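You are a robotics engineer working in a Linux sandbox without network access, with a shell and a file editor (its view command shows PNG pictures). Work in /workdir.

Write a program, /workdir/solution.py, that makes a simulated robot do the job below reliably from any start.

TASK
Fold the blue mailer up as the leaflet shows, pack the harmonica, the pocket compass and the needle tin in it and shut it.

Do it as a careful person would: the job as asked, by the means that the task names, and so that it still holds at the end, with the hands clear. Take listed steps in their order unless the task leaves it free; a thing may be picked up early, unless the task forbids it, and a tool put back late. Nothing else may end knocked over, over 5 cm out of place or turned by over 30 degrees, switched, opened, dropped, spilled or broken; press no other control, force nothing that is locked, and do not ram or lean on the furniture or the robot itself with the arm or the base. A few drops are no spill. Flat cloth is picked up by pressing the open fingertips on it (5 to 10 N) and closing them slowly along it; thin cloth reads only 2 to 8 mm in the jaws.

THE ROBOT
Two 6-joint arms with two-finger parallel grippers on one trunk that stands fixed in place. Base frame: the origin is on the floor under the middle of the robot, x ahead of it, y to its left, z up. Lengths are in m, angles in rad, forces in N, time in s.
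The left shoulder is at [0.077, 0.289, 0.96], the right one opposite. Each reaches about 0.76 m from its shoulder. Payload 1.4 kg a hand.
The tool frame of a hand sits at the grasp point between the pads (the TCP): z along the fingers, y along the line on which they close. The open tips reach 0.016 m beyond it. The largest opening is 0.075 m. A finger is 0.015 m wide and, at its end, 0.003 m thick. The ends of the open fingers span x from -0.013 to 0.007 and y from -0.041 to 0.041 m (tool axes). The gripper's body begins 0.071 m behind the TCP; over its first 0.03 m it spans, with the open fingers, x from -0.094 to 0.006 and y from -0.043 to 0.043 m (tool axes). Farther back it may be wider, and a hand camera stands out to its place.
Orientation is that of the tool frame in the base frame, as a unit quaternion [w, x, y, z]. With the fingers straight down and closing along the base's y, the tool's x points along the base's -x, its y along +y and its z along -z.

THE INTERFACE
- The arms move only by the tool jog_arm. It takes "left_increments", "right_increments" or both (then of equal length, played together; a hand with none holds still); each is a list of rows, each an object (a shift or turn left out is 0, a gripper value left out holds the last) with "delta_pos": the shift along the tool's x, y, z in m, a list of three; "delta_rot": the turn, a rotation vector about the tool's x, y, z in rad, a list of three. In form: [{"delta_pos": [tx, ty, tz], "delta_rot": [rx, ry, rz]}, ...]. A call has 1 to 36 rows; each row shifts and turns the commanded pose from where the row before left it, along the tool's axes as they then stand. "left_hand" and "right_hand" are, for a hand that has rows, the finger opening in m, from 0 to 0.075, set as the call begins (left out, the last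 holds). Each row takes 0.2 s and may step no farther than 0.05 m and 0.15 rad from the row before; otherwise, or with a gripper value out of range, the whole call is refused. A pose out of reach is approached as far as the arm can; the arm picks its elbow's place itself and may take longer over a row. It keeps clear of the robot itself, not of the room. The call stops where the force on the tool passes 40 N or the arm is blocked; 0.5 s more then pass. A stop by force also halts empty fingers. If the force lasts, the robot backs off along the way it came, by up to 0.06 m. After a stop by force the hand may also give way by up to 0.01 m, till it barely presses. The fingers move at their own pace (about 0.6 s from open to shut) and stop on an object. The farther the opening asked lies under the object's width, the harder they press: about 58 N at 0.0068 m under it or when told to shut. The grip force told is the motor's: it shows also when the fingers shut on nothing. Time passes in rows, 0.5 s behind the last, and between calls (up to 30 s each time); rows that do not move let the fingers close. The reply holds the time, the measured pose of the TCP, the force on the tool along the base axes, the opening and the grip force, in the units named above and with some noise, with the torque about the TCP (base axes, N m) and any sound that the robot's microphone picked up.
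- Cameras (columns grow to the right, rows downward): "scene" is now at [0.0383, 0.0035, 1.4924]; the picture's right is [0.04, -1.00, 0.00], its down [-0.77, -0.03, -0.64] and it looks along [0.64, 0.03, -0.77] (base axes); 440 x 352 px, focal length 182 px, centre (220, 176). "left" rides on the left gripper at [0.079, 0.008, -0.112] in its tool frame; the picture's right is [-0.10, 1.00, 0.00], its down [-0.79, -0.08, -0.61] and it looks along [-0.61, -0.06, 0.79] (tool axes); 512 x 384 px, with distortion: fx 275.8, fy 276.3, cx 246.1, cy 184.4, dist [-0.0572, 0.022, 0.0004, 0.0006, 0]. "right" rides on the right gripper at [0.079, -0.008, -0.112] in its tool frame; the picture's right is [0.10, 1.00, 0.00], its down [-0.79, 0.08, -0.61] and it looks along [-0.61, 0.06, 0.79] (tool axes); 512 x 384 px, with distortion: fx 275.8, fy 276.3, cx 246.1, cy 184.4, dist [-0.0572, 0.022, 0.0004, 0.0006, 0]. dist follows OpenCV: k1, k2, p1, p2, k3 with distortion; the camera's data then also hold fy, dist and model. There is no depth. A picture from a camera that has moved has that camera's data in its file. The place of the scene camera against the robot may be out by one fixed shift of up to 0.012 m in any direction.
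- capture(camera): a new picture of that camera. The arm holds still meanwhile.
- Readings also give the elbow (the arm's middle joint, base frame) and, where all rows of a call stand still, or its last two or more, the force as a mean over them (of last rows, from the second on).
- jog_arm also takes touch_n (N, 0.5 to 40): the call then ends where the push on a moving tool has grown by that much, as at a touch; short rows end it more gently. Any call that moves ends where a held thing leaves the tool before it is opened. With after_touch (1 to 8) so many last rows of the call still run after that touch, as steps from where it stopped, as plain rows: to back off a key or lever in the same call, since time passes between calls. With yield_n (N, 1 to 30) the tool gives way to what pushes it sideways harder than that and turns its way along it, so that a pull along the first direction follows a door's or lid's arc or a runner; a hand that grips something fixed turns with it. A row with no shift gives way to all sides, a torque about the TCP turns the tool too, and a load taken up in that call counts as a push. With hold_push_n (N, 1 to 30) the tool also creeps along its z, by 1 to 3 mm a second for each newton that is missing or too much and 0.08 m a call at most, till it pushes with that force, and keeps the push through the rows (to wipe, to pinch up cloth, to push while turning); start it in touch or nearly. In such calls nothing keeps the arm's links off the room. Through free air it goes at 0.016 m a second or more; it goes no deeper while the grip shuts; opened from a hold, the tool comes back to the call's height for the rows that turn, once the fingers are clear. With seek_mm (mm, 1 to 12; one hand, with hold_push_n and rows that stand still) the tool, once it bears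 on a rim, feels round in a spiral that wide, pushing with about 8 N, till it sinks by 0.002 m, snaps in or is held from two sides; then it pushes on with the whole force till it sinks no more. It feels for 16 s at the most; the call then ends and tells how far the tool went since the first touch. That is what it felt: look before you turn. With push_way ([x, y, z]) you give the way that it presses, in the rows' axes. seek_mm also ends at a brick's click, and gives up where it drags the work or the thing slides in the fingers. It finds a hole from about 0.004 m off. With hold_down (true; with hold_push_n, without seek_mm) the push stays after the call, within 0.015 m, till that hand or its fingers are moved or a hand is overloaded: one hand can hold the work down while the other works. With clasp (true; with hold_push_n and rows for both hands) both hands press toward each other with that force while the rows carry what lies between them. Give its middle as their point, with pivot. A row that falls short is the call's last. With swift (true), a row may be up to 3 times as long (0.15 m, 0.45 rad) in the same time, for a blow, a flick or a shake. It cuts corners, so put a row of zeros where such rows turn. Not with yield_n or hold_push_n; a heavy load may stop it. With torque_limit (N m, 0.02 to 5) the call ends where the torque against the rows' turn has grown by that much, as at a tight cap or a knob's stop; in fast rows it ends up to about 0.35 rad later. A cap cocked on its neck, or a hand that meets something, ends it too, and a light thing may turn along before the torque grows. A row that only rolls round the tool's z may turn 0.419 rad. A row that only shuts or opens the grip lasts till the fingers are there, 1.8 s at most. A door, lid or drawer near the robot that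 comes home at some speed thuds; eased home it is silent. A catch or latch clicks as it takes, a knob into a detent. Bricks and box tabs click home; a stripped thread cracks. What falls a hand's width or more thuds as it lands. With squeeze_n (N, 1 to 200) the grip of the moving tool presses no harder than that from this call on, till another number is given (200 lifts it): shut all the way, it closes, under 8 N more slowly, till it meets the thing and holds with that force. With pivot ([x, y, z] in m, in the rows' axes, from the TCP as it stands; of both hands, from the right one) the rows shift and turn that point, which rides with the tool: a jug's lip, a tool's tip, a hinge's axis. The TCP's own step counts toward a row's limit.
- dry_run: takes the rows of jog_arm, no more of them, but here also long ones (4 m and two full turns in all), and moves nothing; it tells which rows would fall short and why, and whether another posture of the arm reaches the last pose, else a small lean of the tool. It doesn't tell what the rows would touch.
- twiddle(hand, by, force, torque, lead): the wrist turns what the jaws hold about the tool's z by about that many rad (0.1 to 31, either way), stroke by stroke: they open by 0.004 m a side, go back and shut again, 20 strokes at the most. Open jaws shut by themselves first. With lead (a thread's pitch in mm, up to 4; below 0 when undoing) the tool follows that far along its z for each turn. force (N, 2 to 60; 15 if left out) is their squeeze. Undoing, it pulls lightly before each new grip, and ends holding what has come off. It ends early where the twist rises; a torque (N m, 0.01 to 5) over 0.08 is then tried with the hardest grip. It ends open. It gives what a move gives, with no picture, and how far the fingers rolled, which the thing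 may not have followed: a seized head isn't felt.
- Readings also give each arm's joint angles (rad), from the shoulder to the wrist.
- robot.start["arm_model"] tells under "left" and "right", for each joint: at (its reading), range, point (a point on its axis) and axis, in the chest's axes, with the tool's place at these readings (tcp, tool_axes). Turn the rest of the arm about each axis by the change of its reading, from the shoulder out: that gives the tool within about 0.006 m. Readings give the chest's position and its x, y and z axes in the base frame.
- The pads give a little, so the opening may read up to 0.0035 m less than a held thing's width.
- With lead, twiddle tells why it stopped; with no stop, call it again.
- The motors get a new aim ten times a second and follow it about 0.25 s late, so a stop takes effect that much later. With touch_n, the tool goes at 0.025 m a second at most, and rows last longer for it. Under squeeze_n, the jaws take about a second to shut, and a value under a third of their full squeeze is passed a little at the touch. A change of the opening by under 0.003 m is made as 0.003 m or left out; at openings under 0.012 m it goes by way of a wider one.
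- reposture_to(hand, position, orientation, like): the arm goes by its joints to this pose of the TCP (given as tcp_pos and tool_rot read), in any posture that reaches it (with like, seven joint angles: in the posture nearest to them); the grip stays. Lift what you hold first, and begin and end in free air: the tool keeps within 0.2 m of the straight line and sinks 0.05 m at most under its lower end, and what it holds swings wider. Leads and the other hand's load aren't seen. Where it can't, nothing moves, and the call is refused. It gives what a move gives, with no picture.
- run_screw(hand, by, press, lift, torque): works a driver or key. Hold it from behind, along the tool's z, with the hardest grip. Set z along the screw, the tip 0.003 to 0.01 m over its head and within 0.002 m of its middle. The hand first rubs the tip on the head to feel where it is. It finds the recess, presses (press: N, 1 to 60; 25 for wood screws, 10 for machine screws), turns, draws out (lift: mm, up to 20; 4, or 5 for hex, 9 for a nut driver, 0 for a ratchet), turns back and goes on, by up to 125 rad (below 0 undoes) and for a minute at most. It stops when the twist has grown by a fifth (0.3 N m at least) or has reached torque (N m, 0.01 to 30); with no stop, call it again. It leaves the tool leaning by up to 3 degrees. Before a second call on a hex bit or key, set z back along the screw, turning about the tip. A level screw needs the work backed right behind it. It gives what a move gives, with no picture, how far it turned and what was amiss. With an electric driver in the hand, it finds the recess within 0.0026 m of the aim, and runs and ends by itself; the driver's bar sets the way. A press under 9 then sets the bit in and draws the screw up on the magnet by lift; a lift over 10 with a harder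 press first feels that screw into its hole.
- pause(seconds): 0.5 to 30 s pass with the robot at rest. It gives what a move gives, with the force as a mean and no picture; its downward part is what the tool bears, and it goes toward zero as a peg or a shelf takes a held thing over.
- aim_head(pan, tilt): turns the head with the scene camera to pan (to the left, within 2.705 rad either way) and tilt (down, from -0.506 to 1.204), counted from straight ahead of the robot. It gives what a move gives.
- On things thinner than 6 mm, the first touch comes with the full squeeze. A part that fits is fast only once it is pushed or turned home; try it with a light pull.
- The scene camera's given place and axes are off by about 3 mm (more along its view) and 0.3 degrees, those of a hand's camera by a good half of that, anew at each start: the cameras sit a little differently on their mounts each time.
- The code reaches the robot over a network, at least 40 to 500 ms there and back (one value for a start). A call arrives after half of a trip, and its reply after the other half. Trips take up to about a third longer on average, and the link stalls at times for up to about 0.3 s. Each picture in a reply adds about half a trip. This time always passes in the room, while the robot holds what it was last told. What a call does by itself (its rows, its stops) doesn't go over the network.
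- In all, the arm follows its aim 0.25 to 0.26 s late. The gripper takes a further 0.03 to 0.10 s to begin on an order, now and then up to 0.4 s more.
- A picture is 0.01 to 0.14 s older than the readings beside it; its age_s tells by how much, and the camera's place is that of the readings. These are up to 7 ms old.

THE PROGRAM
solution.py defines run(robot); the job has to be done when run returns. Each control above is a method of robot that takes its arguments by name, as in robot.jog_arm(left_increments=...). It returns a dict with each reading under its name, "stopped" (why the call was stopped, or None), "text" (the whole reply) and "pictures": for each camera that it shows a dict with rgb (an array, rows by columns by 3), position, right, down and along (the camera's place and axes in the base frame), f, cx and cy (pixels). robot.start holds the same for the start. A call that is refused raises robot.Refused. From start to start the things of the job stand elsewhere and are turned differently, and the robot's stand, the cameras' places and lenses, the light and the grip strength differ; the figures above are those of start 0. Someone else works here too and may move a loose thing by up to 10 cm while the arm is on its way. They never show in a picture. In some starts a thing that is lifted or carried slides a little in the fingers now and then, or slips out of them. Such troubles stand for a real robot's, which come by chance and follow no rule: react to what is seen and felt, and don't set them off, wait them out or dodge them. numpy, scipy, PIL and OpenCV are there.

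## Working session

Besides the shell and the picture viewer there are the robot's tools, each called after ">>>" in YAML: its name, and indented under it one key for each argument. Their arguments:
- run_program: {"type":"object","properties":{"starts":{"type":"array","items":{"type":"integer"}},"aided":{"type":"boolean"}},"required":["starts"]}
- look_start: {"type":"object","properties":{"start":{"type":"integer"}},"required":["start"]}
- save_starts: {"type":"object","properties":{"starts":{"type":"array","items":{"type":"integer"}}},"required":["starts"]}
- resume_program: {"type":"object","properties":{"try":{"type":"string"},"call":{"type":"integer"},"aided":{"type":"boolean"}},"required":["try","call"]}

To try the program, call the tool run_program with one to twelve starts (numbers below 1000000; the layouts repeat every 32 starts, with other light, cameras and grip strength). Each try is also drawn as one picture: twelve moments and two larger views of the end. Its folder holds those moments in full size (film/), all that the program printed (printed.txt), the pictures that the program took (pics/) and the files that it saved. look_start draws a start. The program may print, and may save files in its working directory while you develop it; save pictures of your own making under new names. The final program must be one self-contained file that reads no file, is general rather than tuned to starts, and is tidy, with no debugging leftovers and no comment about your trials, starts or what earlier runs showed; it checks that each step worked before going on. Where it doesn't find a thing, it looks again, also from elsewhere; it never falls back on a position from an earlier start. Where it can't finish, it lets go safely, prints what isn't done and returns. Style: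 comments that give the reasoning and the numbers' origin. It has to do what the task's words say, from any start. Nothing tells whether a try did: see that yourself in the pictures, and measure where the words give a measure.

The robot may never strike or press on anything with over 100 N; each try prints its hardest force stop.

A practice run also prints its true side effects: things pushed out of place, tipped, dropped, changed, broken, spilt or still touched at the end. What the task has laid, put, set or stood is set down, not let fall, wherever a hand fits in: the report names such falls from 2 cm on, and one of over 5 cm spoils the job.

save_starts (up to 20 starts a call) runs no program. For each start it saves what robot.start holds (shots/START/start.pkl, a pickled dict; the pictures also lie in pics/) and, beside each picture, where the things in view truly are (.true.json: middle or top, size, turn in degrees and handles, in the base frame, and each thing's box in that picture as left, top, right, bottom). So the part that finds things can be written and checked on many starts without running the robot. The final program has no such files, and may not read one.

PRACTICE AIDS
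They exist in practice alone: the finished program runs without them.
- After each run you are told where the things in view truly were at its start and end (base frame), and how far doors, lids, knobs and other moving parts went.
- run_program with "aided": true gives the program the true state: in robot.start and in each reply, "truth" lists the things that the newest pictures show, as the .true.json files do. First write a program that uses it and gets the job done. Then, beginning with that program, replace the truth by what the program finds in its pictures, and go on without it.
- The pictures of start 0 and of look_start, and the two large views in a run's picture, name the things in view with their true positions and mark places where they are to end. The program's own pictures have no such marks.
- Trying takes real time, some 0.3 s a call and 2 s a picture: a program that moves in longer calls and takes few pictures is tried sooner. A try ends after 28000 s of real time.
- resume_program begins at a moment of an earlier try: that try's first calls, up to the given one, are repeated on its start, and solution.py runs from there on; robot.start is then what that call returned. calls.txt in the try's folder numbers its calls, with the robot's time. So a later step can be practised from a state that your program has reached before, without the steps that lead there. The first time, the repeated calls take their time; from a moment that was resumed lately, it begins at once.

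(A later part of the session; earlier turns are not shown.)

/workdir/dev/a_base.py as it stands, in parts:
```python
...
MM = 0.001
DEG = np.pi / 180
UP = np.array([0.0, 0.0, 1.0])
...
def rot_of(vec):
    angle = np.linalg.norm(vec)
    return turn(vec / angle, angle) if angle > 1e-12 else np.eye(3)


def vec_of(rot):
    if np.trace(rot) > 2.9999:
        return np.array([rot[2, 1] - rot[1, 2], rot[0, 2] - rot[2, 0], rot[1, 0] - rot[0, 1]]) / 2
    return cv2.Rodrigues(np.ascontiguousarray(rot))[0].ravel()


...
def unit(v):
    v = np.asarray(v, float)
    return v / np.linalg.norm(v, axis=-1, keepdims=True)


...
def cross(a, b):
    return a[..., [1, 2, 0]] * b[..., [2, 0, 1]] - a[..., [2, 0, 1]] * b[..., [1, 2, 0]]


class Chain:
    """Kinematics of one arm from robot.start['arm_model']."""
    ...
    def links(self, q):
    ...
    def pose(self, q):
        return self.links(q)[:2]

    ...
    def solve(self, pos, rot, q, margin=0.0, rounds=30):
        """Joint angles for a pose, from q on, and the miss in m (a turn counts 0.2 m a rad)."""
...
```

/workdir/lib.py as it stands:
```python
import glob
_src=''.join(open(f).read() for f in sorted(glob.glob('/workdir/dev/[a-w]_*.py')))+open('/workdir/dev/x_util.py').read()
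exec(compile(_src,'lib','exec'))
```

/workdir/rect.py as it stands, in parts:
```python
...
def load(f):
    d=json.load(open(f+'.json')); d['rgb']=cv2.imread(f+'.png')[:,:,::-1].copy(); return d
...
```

```bash
cd /workdir && cat > cal4.py <<'EOF'
from lib import *
import pickle,sys,copy
from scipy.optimize import least_squares
D=pickle.load(open('v/cal2.pkl','rb'))
def grav(ch,q):
    p,R,P,A=ch.links(q);g=np.array([0,0,-9.81]);t=np.zeros(6)
    for m,c,n in((1.3,(P[1]+P[2])/2,2),(1.0,(P[2]+P[3])/2,3),(0.45,P[4],4),(0.4,P[5],5),(0.75,p+R@[-0.03,0,-0.1],6)):
        t[:n]+=[A[i]@np.cross(c-P[i],m*g) for i in range(n)]
    return t
def frames(ch,q):
    p,R,P,A=ch.links(q);F=[np.eye(3)]
    F.append(np.array([np.cross(A[1],UP),A[1],UP]).T)
    for i in(1,2,3):
        d=unit(P[i+1]-P[i]) if i<3 else A[4];F.append(np.array([d,A[1],np.cross(d,A[1])]).T)
    F.append(np.array([A[4],np.cross(A[5],A[4]),A[5]]).T)
    return F,P
def run(extra,n,verbose=True):
  tot=0
  for s,h,cd,mount,rows in D:
    ch=Chain.__new__(Chain);ch.__dict__=cd;G=[grav(ch,r[0]) for r in rows];Fs=[frames(ch,r[0]) for r in rows]
    def res(w,raw=False):
        o=[];E=[]
        for (q,cmd,p0,R0,Cv),t,(F,P) in zip(rows,G,Fs):
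            dq=w[:6]+np.array([.13,.05,.0,.02,.05,.08])*np.sign(q-cmd)+t*[0,.035,.02,.25,.5,1]
            d,sh,ro=extra(w[12:],q,F,P,t,cmd)
            p,R=ch.pose(q+(dq+d)*DEG);p=p+sh*MM
            if ro is not None: Q=rot_of(ro[0]*DEG);p=Q@(p-ro[1])+ro[1];R=Q@R
            tcp=p.copy()
            p,R=p+R@mount[0],R@mount[1];p,R=p+R@w[6:9]*MM,R@rot_of(w[9:12]*DEG)
            e=np.r_[p0-p,vec_of(R0@R.T)]
            o.append(np.linalg.solve(np.linalg.cholesky(Cv+np.diag([.0003**2]*3+[.001**2]*3)),e));E.append(np.r_[(e[:3]+np.cross(e[3:],tcp-p))/MM,e[3:]/DEG])
        if raw: return np.array(E)
        return np.r_[np.concatenate(o),w[:6]/2,w[6:9]/2,w[9:12]/.3,w[12:]/8]
    f=least_squares(res,np.zeros(12+n),max_nfev=4);w=f.x;tot+=f.cost
    if verbose: print(s,h[0],'%.0f'%f.cost,w[:6],w[6:12],w[12:],'rms',np.sqrt((res(w,1)**2).mean(0))[:3])
  return tot
if __name__=='__main__':
  print('none',run(lambda w,q,F,P,t,c:(0,0,None),0,0))
  for k in range(6): print('shift in link',k,run(lambda w,q,F,P,t,c:(0,F[k]@w,None),3,0))
  for k in range(6): print('shift+tilt in link',k,run(lambda w,q,F,P,t,c:(0,F[k]@w[:3],(F[k]@w[3:]/8,P[k])),6,0))
  print('scale',run(lambda w,q,F,P,t,c:(w*(q-[.6,.3,1.8,.8,1.57,0])/4,0,None),6,1))
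EOF
time python3 cal4.py
```

```text
none 3721.378664630641
shift in link 0 2325.131787094825
shift in link 1 3079.078853322067
shift in link 2 3464.648977658303
shift in link 3 3049.1015318565214
shift in link 4 3260.0323289517837
shift in link 5 3222.8694728309833
shift+tilt in link 0 2085.0595189816845
shift+tilt in link 1 3071.703969190805
shift+tilt in link 2 3370.685881289072
shift+tilt in link 3 2984.242826416567
shift+tilt in link 4 3228.8228966924507
shift+tilt in link 5 3188.421703273206
0 l 122 [-1.22  0.15  0.02  0.32 -1.87  0.79] [-0.95  0.69 -2.33  0.05  0.08  0.1 ] [-0.33 -1.13  0.17  0.38  1.79  0.28] rms [0.91 0.85 0.74]
0 r 697 [-0.97  1.85 -2.81  3.63 -0.06  1.63] [ 0.64 -0.23  0.67 -0.14  0.28  0.4 ] [-1.29 -1.35  1.08 -0.68  0.84 -0.32] rms [2.24 2.61 1.46]
13 l 451 [-1.21  1.47 -2.08  2.82 -0.18  1.59] [-0.3  -1.34 -0.54 -0.23  0.27 -0.41] [-2.57 -1.3   1.69  0.44  1.07  0.09] rms [1.62 1.87 1.08]
13 r 328 [ 0.36 -1.33  1.33 -2.64  0.49 -1.96] [-0.09 -0.61 -1.21  0.    0.48 -0.24] [ 1.43  2.73  0.65  0.38  1.6  -0.26] rms [2.66 1.61 1.1 ]
24 l 298 [-0.92  1.37 -1.92  2.29 -1.2  -3.05] [ 0.92 -1.37 -1.   -0.16 -0.25  0.25] [-0.82 -0.83  1.33  0.53  2.23 -0.08] rms [1.21 1.26 1.17]
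24 r 72 [-0.79 -0.87  0.93 -0.89 -1.8   1.13] [ 0.59  0.22 -4.03 -0.15 -0.12 -0.08] [ 2.11  0.77  0.1   0.23  0.87 -0.19] rms [0.68 0.62 0.88]
18 l 118 [-0.69  0.33 -0.48  0.86 -0.69  1.35] [ 0.51 -0.9  -3.23 -0.12  0.06 -0.03] [ 0.04 -0.03  0.46  0.11  1.74  0.21] rms [1.06 0.9  0.66]
18 r 248 [-0.64 -0.07  0.2  -0.56 -0.5   1.87] [ 0.82  0.26 -1.52  0.05 -0.07 -0.05] [ 0.59  0.22  0.34  0.81  2.54 -0.07] rms [0.82 1.1  0.71]
scale 2334.821260825072
real	0m24.525s
user	0m24.638s
sys	0m0.044s
```

```bash
cd /workdir && ls && ls dev && cat mk.sh && cat dev/a_base.py dev/b_arm.py
```

```text
__pycache__
cal1.py
cal2.py
cal3.py
cal4.py
dev
flat1.py
flat2.py
geo.py
kin.py
kp.py
last.sh
lib.py
mk.sh
mont.py
old
pics
rect.py
runs
shots
solution.py
start0
tab.py
top.py
v
a_base.py
b_arm.py
c_box.py
d_see.py
e1.py
e2.py
e3.py
e4.py
e5.py
e6.py
e7.py
e8.py
e9.py
log.py
x_util.py
#!/bin/bash
cd /workdir; cat dev/[a-d]_*.py dev/x_util.py dev/$1.py dev/log.py > solution.py; python3 -m py_compile solution.py
import numpy as np
import cv2
from scipy.ndimage import map_coordinates
from scipy.spatial.transform import Rotation

MM = 0.001
DEG = np.pi / 180
UP = np.array([0.0, 0.0, 1.0])
DOWN = np.diag([-1.0, 1.0, -1.0])   # fingers down, the hand's camera toward the robot
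TABLE = 0.74


class Trouble(Exception):
    """A step has failed in a way that the program can't mend."""


def turn(axis, angle):
    """Rotation matrix about a unit axis (Rodrigues)."""
    x, y, z = axis
    k = np.array([[0, -z, y], [z, 0, -x], [-y, x, 0]])
    return np.eye(3) + np.sin(angle) * k + (1 - np.cos(angle)) * k @ k


def rot_x(deg):
    return turn((1, 0, 0), deg * DEG)


def rot_y(deg):
    return turn((0, 1, 0), deg * DEG)


def rot_z(deg):
    return turn((0, 0, 1), deg * DEG)


def rot_of(vec):
    angle = np.linalg.norm(vec)
    return turn(vec / angle, angle) if angle > 1e-12 else np.eye(3)


def vec_of(rot):
    if np.trace(rot) > 2.9999:
        return np.array([rot[2, 1] - rot[1, 2], rot[0, 2] - rot[2, 0], rot[1, 0] - rot[0, 1]]) / 2
    return cv2.Rodrigues(np.ascontiguousarray(rot))[0].ravel()


def rot_of_quat(q):
    return Rotation.from_quat([q[1], q[2], q[3], q[0]]).as_matrix()


def unit(v):
    v = np.asarray(v, float)
    return v / np.linalg.norm(v, axis=-1, keepdims=True)


def wrap(deg):
    return (deg + 180) % 360 - 180


def cross(a, b):
    return a[..., [1, 2, 0]] * b[..., [2, 0, 1]] - a[..., [2, 0, 1]] * b[..., [1, 2, 0]]


class Chain:
    """Kinematics of one arm from robot.start['arm_model']."""
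    MOVING = [0, 1, 3, 4, 5, 6]   # the third of the seven listed joints has no range

    def __init__(self, start, hand):
        model = start['arm_model'][hand]
        chest = np.array(start['chest position'])
        self.at = np.array(model['at'])[self.MOVING]
        self.low, self.high = np.array(model['range'])[self.MOVING].T
        self.point = np.array(model['point'])[self.MOVING] + chest
        self.axis = unit(np.array(model['axis'])[self.MOVING])
        self.tcp = np.array(model['tcp']) + chest
        self.rot = Rotation.from_matrix(np.array(model['tool_axes']).T).as_matrix()

    def links(self, q):
        rot, shift, points, axes = np.eye(3), np.zeros(3), [], []
        for point, axis, angle in zip(self.point, self.axis, q - self.at):
            points.append(rot @ point + shift)
            axes.append(rot @ axis)
            step = turn(axis, angle)
            shift = shift + rot @ (point - step @ point)
            rot = rot @ step
        return rot @ self.tcp + shift, rot @ self.rot, np.array(points), np.array(axes)

    def pose(self, q):
        return self.links(q)[:2]

    def jacobian(self, q, tip=np.zeros(3)):
        """How a point of the tool shifts, and the tool turns, with each joint."""
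        pos, rot, points, axes = self.links(q)
        return np.vstack([cross(axes, pos + rot @ tip - points).T, axes.T])

    def solve(self, pos, rot, q, margin=0.0, rounds=30):
        """Joint angles for a pose, from q on, and the miss in m (a turn counts 0.2 m a rad)."""
        for _ in range(rounds):
            p, r, points, axes = self.links(q)
            miss = np.r_[pos - p, 0.2 * vec_of(rot @ r.T)]
            if np.linalg.norm(miss) < 5e-5:
                break
            jac = np.vstack([cross(axes, p - points).T, 0.2 * axes.T])
            step = np.linalg.solve(jac.T @ jac + 5e-5 * np.eye(6), jac.T @ miss)
            step *= min(1.0, 0.5 / np.abs(step).max())
            q = np.clip(q + step, self.low + margin, self.high - margin)
        return q, np.linalg.norm(miss)

    def posture(self, pos, rot, margin=0.0):
        """As solve, but from scratch: elbow up, the arm turned toward where the wrist has to be."""
        wrist = pos + rot @ np.array([-0.044, 0.0, -0.166]) - self.point[0]
        q = np.array([np.arctan2(wrist[1], wrist[0]) * self.axis[0, 2], 0.6, 1.7, 0.7, np.pi / 2, 0.0])
        _, r, _, axes = self.links(q)
        spin = vec_of(rot @ r.T)
        q[5] = np.clip(spin @ axes[5], self.low[5], self.high[5])
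        return self.solve(pos, rot, q, margin)


def hand_balls(opening, side):
    """The hand as balls (x, y, z, radius in m, tool axes): fingers, slide, motors, camera on its rod."""
    balls = []
    for y in (-1, 1):
        for x, z, r in ((1, 11, 3), (-2, 2, 5), (-12, -6, 4), (-2, -12, 7), (-24, -17, 6), (-4, -28, 9), (-20, -32, 9),
                        (-38, -33, 8), (-5, -48, 11), (-28, -50, 11), (-50, -50, 11), (-70, -54, 11), (-85, -58, 10)):
            balls.append((x, y * (opening / MM / 2 + r * 0.9), z, r))
        balls += [(x, 32 * y, -76, 15) for x in (-16, -44, -72)]
    balls += [(-12, 0, -76, 16), (-76, 0, -76, 16)] + [(-44, 0, z, 32) for z in (-95, -125, -155, -185)]
    balls += [(x, 6 * side, -122, 8) for x in (0, 20, 40, 60)] + [(89, 9 * side, -125, 23)]
    return np.array(balls) * MM


def room_between(a, b):
    return (np.linalg.norm(a[:, None, :3] - b[None, :, :3], axis=2) - a[:, None, 3] - b[None, :, 3]).min()


class Arm:
    """One arm: what it reads, what it was told, and how both differ from where it truly is."""
    STIFFNESS = np.array([80.0, 80.0, 80.0, 10.0, 10.0, 10.0])      # N m / rad
    FRICTION = np.array([0.25, 1.25, 0.7, 0.6, 0.6, 0.55]) * DEG

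    def __init__(self, start, hand):
        self.hand = hand
        self.side = 1 if hand == 'left' else -1
        self.chain = Chain(start, hand)
        self.offset = np.zeros(6)
        self.read(start)
        self.band = np.array([-self.FRICTION, self.FRICTION])
        self.opening = self.gap
        self.anchor()

    def read(self, reply):
        q = np.array(reply[self.hand + '_joint angles'])[Chain.MOVING]
        self.read_pos = np.array(reply[self.hand + '_tcp_pos'])
        self.read_rot = rot_of_quat(reply[self.hand + '_tool_rot'])
        self.q = self.chain.solve(self.read_pos, self.read_rot, q, rounds=3)[0]
        self.gap = reply[self.hand + '_finger_gap']
        self.force = np.array(reply[self.hand + '_ft_force'])
        self.grip = reply[self.hand + '_gripper_force']

    def anchor(self):
        self.told = self.read_pos.copy(), self.read_rot.copy()
        self.q_aim = self.q.copy()
        self.lead = np.zeros(6)
        self.push = np.zeros(6)
        self.tip = np.zeros(3)

    def pose(self, q=None, tip=np.zeros(3)):
        pos, rot = self.chain.pose((self.q if q is None else q) + self.offset)
        return pos + rot @ tip, rot

    def lag(self):
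        """Shift and turn that would take the working point from where it is to where it is aimed."""
        (pos, rot), (aim_pos, aim_rot) = self.pose(tip=self.tip), self.pose(self.q_aim, self.tip)
        return np.r_[aim_pos - pos, vec_of(aim_rot @ rot.T)]

    def lacking(self, *ways):
        """The further push along these ways (unit shifts or turns) that would make up the lag along them."""
        ways = np.array([np.r_[way, np.zeros(6 - len(way))] for way in ways])
        jac = ways @ self.chain.jacobian(self.q, self.tip)
        return np.linalg.solve(jac / self.STIFFNESS @ jac.T, ways @ self.lag())

    def balls(self, q=None, opening=None):
        """The hand, wrist and forearm as balls in the base frame."""
        pos, rot, points, _ = self.chain.links((self.q_aim if q is None else q) + self.offset)
        hand = hand_balls(self.opening if opening is None else opening, self.side)
        hand[:, :3] = hand[:, :3] @ rot.T + pos
        links = [np.r_[points[4], 0.036], np.r_[points[3], 0.042]]
        links += [np.r_[points[3] + s * (points[2] - points[3]), 0.045] for s in (0.25, 0.5)]
        return np.vstack([hand, links])

    def posture(self, pos, rot, tip=np.zeros(3), near=None):
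        """Joint readings that put a point of the tool at a true pose."""
        tcp = pos - rot @ tip
        q, miss = self.chain.posture(tcp, rot) if near is None else self.chain.solve(tcp, rot, near + self.offset)
        if miss > 2 * MM:
            raise Trouble('the %s hand cannot reach %s (%.0f mm)' % (self.hand, np.round(pos, 3), miss / MM))
        return q - self.offset

    def learn(self, before):
        """A joint that has just slid in free air rests at the edge of its friction: note how far that lags."""
        moved, lag = self.q - before, self.wanted() - self.q
        for j in np.nonzero(np.abs(moved) > 0.12 * DEG)[0]:
            self.band[int(moved[j] > 0), j] = lag[j]
        half = np.clip((self.band[1] - self.band[0]) / 2, 0.5 * self.FRICTION, 2 * self.FRICTION)
        self.band = self.band.mean(0) + np.array([-half, half])

    def wanted(self):
        torque = self.chain.jacobian(self.q_aim, self.tip).T @ self.push
        return np.clip(self.q_aim + self.lead + torque / self.STIFFNESS, self.chain.low + 0.01, self.chain.high - 0.01)

    def row(self):
        pos, rot = self.chain.pose(self.wanted())
        old_pos, old_rot = self.told
        shift, spin = old_rot.T @ (pos - old_pos), vec_of(old_rot.T @ rot)
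        part = min(1.0, 0.049 / max(np.linalg.norm(shift), 1e-9), 0.148 / max(np.linalg.norm(spin), 1e-9))
        shift, spin = shift * part, spin * part
        self.told = old_pos + old_rot @ shift, old_rot @ rot_of(spin)
        return {'delta_pos': shift.tolist(), 'delta_rot': spin.tolist()}

    def step(self, q, push, tip):
        self.lead = np.clip(self.lead + 6 * (q - self.q_aim), *self.band)
        self.q_aim, self.push, self.tip = q, push, tip
        return self.row()


class Way:
    """A path for a point of the tool (mm, tool axes), with the push (N, N m) that it is to exert on the way."""

    def __init__(self, arm, tip=(0, 0, 0), speed=0.03):
        self.arm, self.speed = arm, speed
        self.tip = np.array(tip) * MM
        self.q, self.push = arm.q_aim, arm.push
        self.pos, self.rot = arm.pose(self.q, self.tip)
        self.steps = []

    def to(self, pos=None, rot=None, push=None, speed=None, rows=1):
        pos = self.pos if pos is None else np.asarray(pos, float)
        rot = self.rot if rot is None else rot
        push = self.push if push is None else np.r_[push, np.zeros(6 - len(push))]
        speed = speed or self.speed
        spin = vec_of(self.rot.T @ rot)
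        n = int(np.ceil(max(rows, np.linalg.norm(pos - self.pos) / speed, np.linalg.norm(spin) / min(0.11, 10 * speed))))
        for s in np.arange(1, n + 1) / n:
            self.q = self.arm.posture(self.pos + s * (pos - self.pos), self.rot @ rot_of(s * spin), self.tip, self.q)
            self.steps.append((self.q, self.push + s * (push - self.push), self.tip))
        self.pos, self.rot, self.push = pos, rot, push
        return self

    def by(self, shift, **more):
        return self.to(self.pos + shift, **more)

    def swing(self, pos, rot):
        """Through free air by the joints, which can't run into a joint's limit on the way."""
        q = self.arm.posture(pos, rot, self.tip)
        poses = [self.arm.pose(self.q + s * (q - self.q)) for s in np.linspace(0, 1, 7)]
        pace = max(max(np.linalg.norm(b[0] - a[0]) / 0.035, np.linalg.norm(vec_of(a[1].T @ b[1])) / 0.115)
                   for a, b in zip(poses, poses[1:]))
        n = int(np.ceil(6 * pace + 1e-6))
        self.push = np.zeros(6)
        self.steps += [(self.q + s * (q - self.q), self.push, self.tip) for s in np.arange(1, n + 1) / n]
        self.q, self.pos, self.rot = q, np.asarray(pos, float), rot
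        return self


class Body:
    def __init__(self, robot):
        self.robot = robot
        self.left, self.right = self.arms = Arm(robot.start, 'left'), Arm(robot.start, 'right')
        self.heard = ''

    def other(self, arm):
        return self.right if arm is self.left else self.left

    def send(self, rows, openings=None, **options):
        args = {arm.hand + '_increments': r for arm, r in rows.items()}
        for arm, opening in (openings or {}).items():
            args[arm.hand + '_hand'] = arm.opening = float(opening)
        reply = self.reply = self.robot.jog_arm(**args, **options)
        for arm in self.arms:
            arm.read(reply)
        for line in reply['text'].split('\n'):
            if not line.startswith(('t:', 'left_', 'right_', 'chest', 'head', 'left joints', 'right joints')):
                print('   >>', reply['t'], line)
        if 'out of reach' in reply['text']:
            raise Trouble('a row fell short')
        if reply['stopped']:
            for arm in rows:
                arm.anchor()
        return reply['stopped']

    def follow(self, *ways, openings=None, **options):
        count = max(len(way.steps) for way in ways)
        for first in range(0, count, 36):
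            rows, least = {way.arm: [] for way in ways}, 1.0
            for i in range(first, min(first + 36, count)):
                for way in ways:
                    rows[way.arm].append(way.arm.step(*way.steps[min(i, len(way.steps) - 1)]))
                least = min(least, room_between(self.left.balls(), self.right.balls()))
            if least < 0.015:
                print('   !! hands near: %.0f mm' % (least / MM))
            if least < 0:
                raise Trouble('the hands would meet')
            stopped = self.send(rows, openings, **options)
            openings = None
            if stopped:
                return stopped

    def rest(self, *arms, rows=1, opening=None, **options):
        openings = None if opening is None else {arm: opening for arm in arms}
        return self.send({arm: [arm.row() for _ in range(rows)] for arm in arms}, openings, **options)

    def settle(self, *arms, within=1.0 * MM, rounds=4):
        """In free air: nudge each joint across its friction until the hand is where it was aimed."""
        self.rest(*arms)
        for _ in range(rounds):
            before = {}
            for arm in arms:
                lag = arm.lag()
                if np.linalg.norm(lag[:3]) < within and np.linalg.norm(lag[3:]) < 1.2 * DEG:
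                    continue
                miss, behind = arm.q_aim - arm.q, arm.wanted() - arm.q
                lever = np.linalg.norm(arm.chain.jacobian(arm.q, arm.tip)[:3], axis=0) + 0.03
                for j in np.nonzero(np.abs(miss) * lever > 0.4 * within)[0]:
                    way = int(miss[j] > 0)
                    if (behind[j] - arm.band[way, j]) * miss[j] > 0:
                        arm.band[way, j] = behind[j]
                    arm.lead[j] = arm.band[way, j]
                before[arm] = arm.q
            if not before:
                break
            self.rest(*before, rows=2)
            for arm, q in before.items():
                arm.learn(q)
```

```bash
cd /workdir && cat dev/c_box.py dev/d_see.py dev/x_util.py dev/log.py lib.py
```

```text
CARD = 3.0   # mm; the creases lie in the middle of this thickness


class Panel:
    """A piece of the blank as it lies flat (mm): its crease, the way from there outward, and its outline.

    The outline starts and ends on the crease. u runs from the front wall to the lid, v to the left, w up."""

    def __init__(self, name, parent, outward, outline):
        self.name, self.parent = name, parent
        self.outline = np.c_[np.array(outline, float), np.zeros(len(outline))]
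        self.outward = np.array([*outward, 0.0])
        self.axis = cross(self.outward, UP)
        self.hinge = (self.outline[0] + self.outline[-1]) / 2 + UP * CARD / 2


def blank_panels():
    def both_halves(half, mirror):
        return half + [(u * mirror[0], v * mirror[1]) for u, v in half[::-1]]

    def across_v(half):
        return both_halves(half, (1, -1))

    def across_u(half, side):
        return both_halves([(u, v * side) for u, v in half], (-1, 1))

    panels = [
        Panel('floor', None, (1, 0), across_v([(-51.5, 88.3), (51.5, 88.3)])),
        Panel('front wall', 'floor', (-1, 0), across_v([(-51.5, 85), (-114.3, 85), (-114.3, 11), (-105, 5)])),
        Panel('back wall', 'floor', (1, 0), across_v([(51.5, 85), (114.4, 85)])),
        Panel('lid', 'back wall', (1, 0), across_v([(114.4, 77), (214.1, 77)])),
        Panel('tuck flap', 'lid', (1, 0),
              across_v([(214.1, 72.4), (250.9, 72.4), (259.8, 69.9), (266.8, 63.9), (271.2, 54.5)]))]
    ear = [(54.5, 85), (54.5, 129), (57.5, 132.4), (96.7, 132.5), (111, 107.7), (112.5, 85)]
    wing = [(116.5, 77), (117, 85), (124.7, 98.6), (135.3, 111.5), (148.6, 123.2), (160.7, 131.3), (189, 130.8), (207.9, 77)]
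    for hand, side in (('left', 1), ('right', -1)):
        out = (0, side)
        panels += [
            Panel(hand + ' front ear', 'front wall', out, [(-u, v * side) for u, v in ear]),
            Panel(hand + ' back ear', 'back wall', out, [(u, v * side) for u, v in ear]),
            Panel(hand + ' outer wall', 'floor', out, across_u([(52.7, 88.3), (52.7, 151.3)], side)),
            Panel(hand + ' wall top', hand + ' outer wall', out, across_u([(48.8, 151.3), (48.8, 158.1)], side)),
            Panel(hand + ' inner wall', hand + ' wall top', out, across_u([(48.8, 158.1), (45.7, 219.6)], side)),
            Panel(hand + ' lid wing', 'lid', out, [(u, v * side) for u, v in wing])]
    return {panel.name: panel for panel in panels}


PANELS = blank_panels()
CREASES = list(PANELS)[1:]


def carries(crease, name):
    """Whether a panel moves when this crease folds."""
    return name is not None and (name == crease or carries(crease, PANELS[name].parent))


class Mailer:
    """Where the mailer's floor lies (m, degrees) and how far each crease is folded (degrees)."""

    def __init__(self, x, y, yaw, folds=None):
        self.x, self.y, self.yaw = x, y, yaw
        self.folds = dict.fromkeys(CREASES, 0.0)
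        self.folds.update(folds or {})

    def folded(self, folds):
        return Mailer(self.x, self.y, self.yaw, {**self.folds, **folds})

    def frame(self, name='floor'):
        """Turn and shift that take a panel from the flat drawing (in m) to the base frame."""
        panel = PANELS[name]
        if panel.parent is None:
            return rot_z(self.yaw), np.array([self.x, self.y, TABLE])
        rot, shift = self.frame(panel.parent)
        fold = turn(panel.axis, self.folds[name] * DEG)
        return rot @ fold, shift + rot @ (panel.hinge - fold @ panel.hinge) * MM

    def point(self, flat, name='floor'):
        rot, shift = self.frame(name)
        return np.asarray(flat, float) * MM @ rot.T + shift

    def way(self, flat, name='floor'):
        return np.asarray(flat, float) @ self.frame(name)[0].T

    def local(self, point, name='floor'):
        rot, shift = self.frame(name)
        return (point - shift) @ rot / MM

    def room(self, balls, names=PANELS):
        """The least gap (m) between these balls and each of the panels."""
        gaps = {}
        for name in names:
            local = self.local(balls[:, :3], name)
            outline = PANELS[name].outline[:, :2].astype(np.float32)
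            beside = np.array([max(0.0, -cv2.pointPolygonTest(outline, (u, v), True)) for u, v, _ in local])
            above = np.maximum(np.abs(local[:, 2] - CARD / 2) - CARD / 2, 0)
            gaps[name] = (np.hypot(beside, above) * MM - balls[:, 3]).min()
        return gaps


class Camera:
    """A camera, and by what shift and turn (its own axes) it sits otherwise than it is told to."""

    def __init__(self, start, name, arm=None):
        self.name, self.arm = name, arm
        self.error = np.zeros(6)
        self.doubt = np.array([1.2 * MM] * 3 + [0.2 * DEG] * 3 if arm else [8 * MM] * 3 + [0.4 * DEG] * 3)
        if arm:
            pos, rot = View.told_pose(start['pictures'][name])
            self.mount = arm.read_rot.T @ (pos - arm.read_pos), arm.read_rot.T @ rot


class View:
    """A picture with its camera's pose."""

    def __init__(self, camera, picture):
        self.camera = camera
        self.rgb = np.asarray(picture['rgb'])
        self.size = np.array(self.rgb.shape[1::-1])
        self.focal = np.array([picture['f'], picture.get('fy', picture['f'])])
        self.centre = np.array([picture['cx'], picture['cy']])
        self.dist = picture.get('dist', np.zeros(5))
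        red, _, blue = np.moveaxis(self.rgb.astype(np.float32), 2, 0)
        self.blueness = (blue - red) / (blue + red + 20)   # card about +0.3, wood -0.3, the hands 0, in light or shade
        self.told = self.told_pose(picture)
        if camera.arm:
            rot = self.told[1] @ camera.mount[1].T
            self.q = camera.arm.chain.solve(self.told[0] - rot @ camera.mount[0], rot, camera.arm.q)[0]
        self.slack = np.zeros(6)   # play in the joints, different in each picture
        self.marks = None
        self.place()

    @staticmethod
    def told_pose(picture):
        axes = np.array([picture['right'], picture['down'], picture['along']]).T
        return np.array(picture['position']), Rotation.from_matrix(axes).as_matrix()

    def place(self):
        pos, rot = self.told
        if self.camera.arm:
            pos, rot = self.camera.arm.pose(self.q, self.camera.mount[0])
            rot = rot @ self.camera.mount[1]
        error = self.camera.error + self.slack
        self.pos, self.rot = pos + rot @ error[:3], rot @ rot_of(error[3:])

    def project(self, points):
        """Pixels of points in the base frame; those behind the lens or far outside land far outside."""
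        local = (points - self.pos) @ self.rot
        depth = np.maximum(local[..., 2], 0.005)
        x, y = local[..., 0] / depth, local[..., 1] / depth
        k1, k2, p1, p2, _ = self.dist
        r2 = np.minimum(x * x + y * y, 2.0)
        gain = 1 + k1 * r2 + k2 * r2 * r2
        xy = np.clip(x * y, -1, 1)
        bent = np.stack([x * gain + 2 * p1 * xy + p2 * (r2 + 2 * np.minimum(x * x, 2)),
                         y * gain + 2 * p2 * xy + p1 * (r2 + 2 * np.minimum(y * y, 2))], -1)
        return bent * self.focal + self.centre

    def from_above(self, image, middle, half, step, height, outside=0):
        """The image laid onto a level plane: rows run along x and columns along y, around a middle."""
        span = np.arange(-round(half / step), round(half / step) + 1) * step
        x, y = np.meshgrid(middle[0] + span, middle[1] + span, indexing='ij')
        pixels = self.project(np.stack([x, y, np.full_like(x, height)], -1)).astype(np.float32)
        return cv2.remap(image, pixels[..., 0], pixels[..., 1], cv2.INTER_LINEAR, borderValue=outside)

    def shadow(self, mailer):
        """The pixels that the mailer would cover."""
        mask = np.zeros(self.size[::-1], np.uint8)
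        for name, panel in PANELS.items():
            ends = np.roll(panel.outline, -1, axis=0)
            rim = np.concatenate([np.linspace(a, b, 4, endpoint=False) for a, b in zip(panel.outline, ends)])
            pixels = self.project(mailer.point(np.vstack([rim, rim + UP * CARD]), name))
            cv2.fillConvexPoly(mask, cv2.convexHull(np.round(np.clip(pixels, -3e3, 3e3) * 8).astype(np.int32)), 1, shift=3)
        return mask


def rim_points():
    """Points every 4 mm along the cut edges of the blank: panel, place, way along the edge, way outward."""
    rows = []
    for index, panel in enumerate(PANELS.values()):
        for a, b in zip(panel.outline, panel.outline[1:]):
            length, along = np.linalg.norm(b - a), unit(b - a)
            outward = cross(along, UP)
            outward *= np.sign(outward @ (a - panel.outline.mean(0)))
            if panel.parent and length > 9:
                rows += [np.r_[index, a + s * along, along, outward] for s in np.linspace(3, length - 3, int(length / 4))]
    rows = np.array(rows)
    return rows[:, 0].astype(int), rows[:, 1:4], rows[:, 4:7], rows[:, 7:]


RIM_PANEL, RIM_PLACE, RIM_ALONG, RIM_OUTWARD = rim_points()
RIM_MOVED = np.array([[carries(crease, name) for crease in CREASES] for name in PANELS])[RIM_PANEL]


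def rim_frames(mailer):
    rots, shifts = (np.array(part)[RIM_PANEL] for part in zip(*(mailer.frame(name) for name in PANELS)))
    return rots, shifts


def mark_edges(view, mailer, reach):
    """Find, within reach (px) of where the model puts it, each bit of the outline that stands out against wood."""
    rots, shifts = rim_frames(mailer)
    place, along, outward = (np.einsum('nij,nj->ni', rots, part) for part in (RIM_PLACE * MM, RIM_ALONG, RIM_OUTWARD))
    sight, face = view.pos - place - shifts, rots[:, :, 2]
    # Of the card's two faces, the outline belongs to the far one where the cut edge is seen, else to the near one.
    upper = ((sight * face).sum(1) > 0) != ((sight * outward).sum(1) > 0)
    flat = RIM_PLACE + UP * np.where(upper, CARD - 0.2, 0.2)[:, None]
    points = np.einsum('nij,nj->ni', rots, flat * MM) + shifts
    pixels = view.project(points)
    normals = unit(view.project(points + along * MM) - pixels + 1e-9)[:, ::-1] * [1, -1]
    beyond = view.project(points + (outward + face * np.where(upper, 1, -1)[:, None]) * MM) - pixels
    normals *= np.sign((normals * beyond).sum(1))[:, None]

    def sample(image, offsets, order):
        at = pixels[:, None] + offsets[None, :, None] * normals[:, None]
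        return map_coordinates(image, [at[..., 1], at[..., 0]], order=order, cval=0)

    free = (sample(view.shadow(mailer), np.array([2.5, 4.5]), 0) == 0).all(1) & ((points - view.pos) @ view.rot[:, 2] > 0.03)
    free &= (np.abs(pixels - view.size / 2) < view.size / 2 - 4).all(1)
    offsets = np.arange(-reach - 3, reach + 3.1, 0.5)
    blue = sample(view.blueness, offsets, 1)
    drop = np.where((blue[:, :-12] > 0.1) & (blue[:, 12:] < -0.08), blue[:, 4:-8] - blue[:, 8:-4], 0)
    best = (drop * np.exp(-0.5 * (offsets[6:-6] / reach) ** 2)).argmax(1)
    weight = np.where(np.abs(np.arange(drop.shape[1]) - best[:, None]) <= 3, np.maximum(drop, 0), 0)
    found = pixels + normals * ((weight @ offsets[6:-6]) / (weight.sum(1) + 1e-9))[:, None]
    seen = np.nonzero(free & (drop.max(1) > 0.12))[0]
    view.marks = seen, flat[seen], found[seen], normals[seen]


def fit(mailer, views, doubts, prior, spread, slack=1.0, calibrate=False, rounds=3):
    """Move and fold the mailer until its outline lies on the views' marks (robust Gauss-Newton).

    doubts: how far x, y, yaw and each crease may be from the prior. spread: the miss (px) at which a mark counts half.
    slack: a factor on the play allowed to each picture's pose. With calibrate, the joints' zeros and the cameras'
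    mounts are fitted too. Returns the doubts that remain."""
    def state(m):
        return np.array([m.x, m.y, m.yaw, *m.folds.values()])

    cameras = list(dict.fromkeys(view.camera for view in views)) if calibrate else []
    for _ in range(rounds):
        away, sigma = [state(mailer) - state(prior)], [doubts]
        for camera in cameras:
            away += [camera.error, camera.arm.offset if camera.arm else np.zeros(6)]
            sigma += [camera.doubt, np.full(6, 2 * DEG)]
        away += [view.slack for view in views]
        sigma += [np.array([0.6 * MM] * 3 + [0.15 * DEG] * 3) * slack] * len(views)
        away, sigma = np.concatenate(away), np.concatenate(sigma) + 1e-9
        normal, pull = np.eye(len(away)), -away / sigma
        rots, shifts = rim_frames(mailer)
        axes = np.array([UP] + [mailer.way(PANELS[name].axis, name) for name in CREASES])
        pivots = np.array([mailer.point((0, 0, 0))] + [mailer.point(PANELS[name].hinge, name) for name in CREASES])
        for index, view in enumerate(views):
            seen, flat, found, normals = view.marks
            points = np.einsum('nij,nj->ni', rots[seen], flat * MM) + shifts[seen]
            pixels = view.project(points)
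            miss = ((found - pixels) * normals).sum(1)
            slope = np.stack([((view.project(points + 1e-5 * e) - pixels) * normals).sum(1) / 1e-5 for e in np.eye(3)], 1)

            def turning(axes, pivots):
                return cross(points, slope) @ axes.T - slope @ cross(axes, pivots).T

            jac = np.zeros((len(seen), len(away)))
            jac[:, :2] = slope[:, :2]
            jac[:, 2:len(doubts)] = turning(axes, pivots) * DEG
            jac[:, 3:len(doubts)] *= RIM_MOVED[seen]
            by_camera = -np.c_[slope @ view.rot, turning(view.rot.T, np.tile(view.pos, (3, 1)))]
            first = len(doubts) + 12 * len(cameras) + 6 * index
            jac[:, first:first + 6] = by_camera
            if calibrate:
                first, arm = len(doubts) + 12 * cameras.index(view.camera), view.camera.arm
                jac[:, first:first + 6] = by_camera
                if arm:
                    _, _, joints, joint_axes = arm.chain.links(view.q + arm.offset)
                    jac[:, first + 6:first + 12] = -turning(joint_axes, joints)
            # Neighbouring marks share their errors, so each counts as if it were good to 1 px only.
            weight = 1 / (1 + (miss / spread) ** 2)
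            jac *= sigma
            normal += jac.T @ (jac * weight[:, None])
            pull += jac.T @ (weight * miss)
            view.miss = miss
        step = np.linalg.solve(normal, pull) * sigma
        mailer.x, mailer.y, mailer.yaw, *folds = state(mailer) + step[:len(doubts)]
        mailer.folds = dict(zip(CREASES, folds))
        rest = iter(step[len(doubts):].reshape(-1, 6))
        for camera in cameras:
            camera.error, offset = camera.error + next(rest), next(rest)
            if camera.arm:
                camera.arm.offset = camera.arm.offset + offset
        for view in views:
            view.slack = view.slack + next(rest)
            view.place()
    return (np.sqrt(np.diag(np.linalg.inv(normal))) * sigma)[:len(doubts)]


def doubts_of(shift=0.0, yaw=0.0, fold=0.0, creases=None):
    return np.array([shift, shift, yaw] + [(creases or {}).get(name, fold) for name in CREASES])


def search_flat(view, middle, half, yaws):
    """The flat blank's best match in a view laid onto the table, and the share of it that is seen blue there."""
    step, size = 5 * MM, 56
    blue = view.from_above(np.clip(view.blueness / 0.2, -1, 1), middle, half + size * step, step, TABLE + 2 * MM)
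    best = None
    for yaw in yaws:
        shape = np.zeros((2 * size + 1,) * 2, np.uint8)
        for panel in PANELS.values():
            corners = (panel.outline * MM @ rot_z(yaw).T)[:, 1::-1] / step + size
            cv2.fillPoly(shape, [np.round(corners * 8).astype(np.int32)], 1, shift=3)
        pattern = 2 * shape.astype(np.float32) - cv2.dilate(shape, np.ones((7, 7), np.uint8))
        _, score, _, (column, row) = cv2.minMaxLoc(cv2.matchTemplate(blue, pattern, cv2.TM_CCORR))
        if best is None or score > best[0]:
            share = (blue[row:row + len(shape), column:column + len(shape)][shape > 0] > 0.5).mean()
            centre = np.array(middle) + (np.array([row, column]) - (len(blue) - len(shape)) / 2) * step
            best = score, Mailer(*centre, yaw), share
    return best[1:]


def align(view, mailer):
    """Mark the flat blank's outline in a view whose camera may be centimetres and degrees from where it is read."""
    seen, _ = search_flat(view, (mailer.x, mailer.y), 0.08, mailer.yaw + np.arange(-12, 13, 2))
    spin = rot_z(mailer.yaw - seen.yaw)
    pos = mailer.point((0, 0, 0)) + spin @ (view.pos - seen.point((0, 0, 0)))
    view.slack = np.r_[view.rot.T @ (pos - view.pos), vec_of(view.rot.T @ spin @ view.rot)]
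    view.place()
    for reach in (14, 9, 5, 3):
        mark_edges(view, mailer, reach)
        fit(mailer, [view], doubts_of(), mailer, reach / 4, slack=30)
    view.slack = np.zeros(6)
    view.place()


def calibrate(mailer, views):
    prior = mailer.folded({})
    for spread in (30, 8, 2):
        fit(mailer, views, doubts_of(0.02, 3), prior, spread, calibrate=True, rounds=2)
    for view in views:
        mark_edges(view, mailer, 3)
    fit(mailer, views, doubts_of(0.02, 3), prior, 0.6, calibrate=True)

np.set_printoptions(precision=2,suppress=True,linewidth=200)
def C(a): return np.cos(a*DEG)
def S(a): return np.sin(a*DEG)
def show(arm,tag='',M=None):
    p,R=arm.pose(tip=arm.tip);Q=M.frame()[0].T if M else np.eye(3);lag=arm.lag()
    print(tag,arm.hand[0],'at',M.local(p) if M else p*1000,'lag',Q@lag[:3]*1000,Q@lag[3:]/DEG,'push',Q@arm.push[:3],'F',Q@arm.force,'gap %.1f'%(arm.gap*1000))
def tfolds(r): return {t['name'][12:]:t['now'] for t in r.get('truth',[]) if 'now' in t}
def ang(r,*names):
    T={''.join(w[0] for w in k.split()):v for k,v in tfolds(r).items()}
    m=[t for t in r.get('truth',[]) if t['name']=='blue mailer']
    return ' '.join('%s=%s'%(n,T.get(n)) for n in (names or T))+(' | %s %s %s'%(m[0]['centre'],m[0]['yaw'],m[0]['tilt']) if m else '')
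def tmailer(r,M):
    m=[t for t in r['truth'] if t['name']=='blue mailer'][0]
    y=(m['yaw']+90-M.yaw+90)%180-90+M.yaw
    return Mailer(m['centre'][0],m['centre'][1],y,{**M.folds,**tfolds(r)})
def overlay(view,M,name=None,k=2):
    im=cv2.resize(view.rgb[:,:,::-1].copy(),None,fx=k,fy=k,interpolation=cv2.INTER_CUBIC)
    for n,p in PANELS.items():
        e=np.roll(p.outline,-1,axis=0)
        rim=np.concatenate([np.linspace(a,b,6,endpoint=False) for a,b in zip(p.outline,e)])
        px=view.project(M.point(rim+UP*CARD/2,n))
        cv2.polylines(im,[np.round((np.clip(px,-3e3,3e3)+.5)*k*8-4).astype(np.int32)],True,(0,255,255),1,cv2.LINE_AA,3)
    if view.marks is not None:
        for p in view.marks[2]: cv2.circle(im,tuple(np.round((p+.5)*k*8-4).astype(int).tolist()),10,(0,0,255),-1,cv2.LINE_AA,3)
    if view.camera.arm: im=im[::-1,::-1].copy()
    if name: cv2.imwrite(name,im)
    return im

import pickle as _pickle
class Logged:
    """dev only: records calls"""
    def __init__(s, robot):
        s.r = robot; s.start = robot.start; s.Refused = robot.Refused; s.notes = []
        s.log = [('start', {}, s.strip(robot.start))]
    def strip(s, r):
        if not isinstance(r, dict): return r
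        r = dict(r)
        if r.get('pictures'): r['pictures'] = {c: {k: v for k, v in p.items() if k != 'rgb'} for c, p in r['pictures'].items()}
        return r
    def __getattr__(s, n):
        f = getattr(s.r, n)
        def g(**k):
            r = f(**k); s.log.append((n, k, s.strip(r))); s.last = r
            return r
        return g
    def note(s, k, **v):
        s.log.append(('note', k, v))
    def save(s):
        _pickle.dump(s.log, open('log.pkl', 'wb'))
def run(robot):
    robot = Logged(robot)
    try: main(robot)
    finally: robot.save()
import glob
_src=''.join(open(f).read() for f in sorted(glob.glob('/workdir/dev/[a-w]_*.py')))+open('/workdir/dev/x_util.py').read()
exec(compile(_src,'lib','exec'))
```

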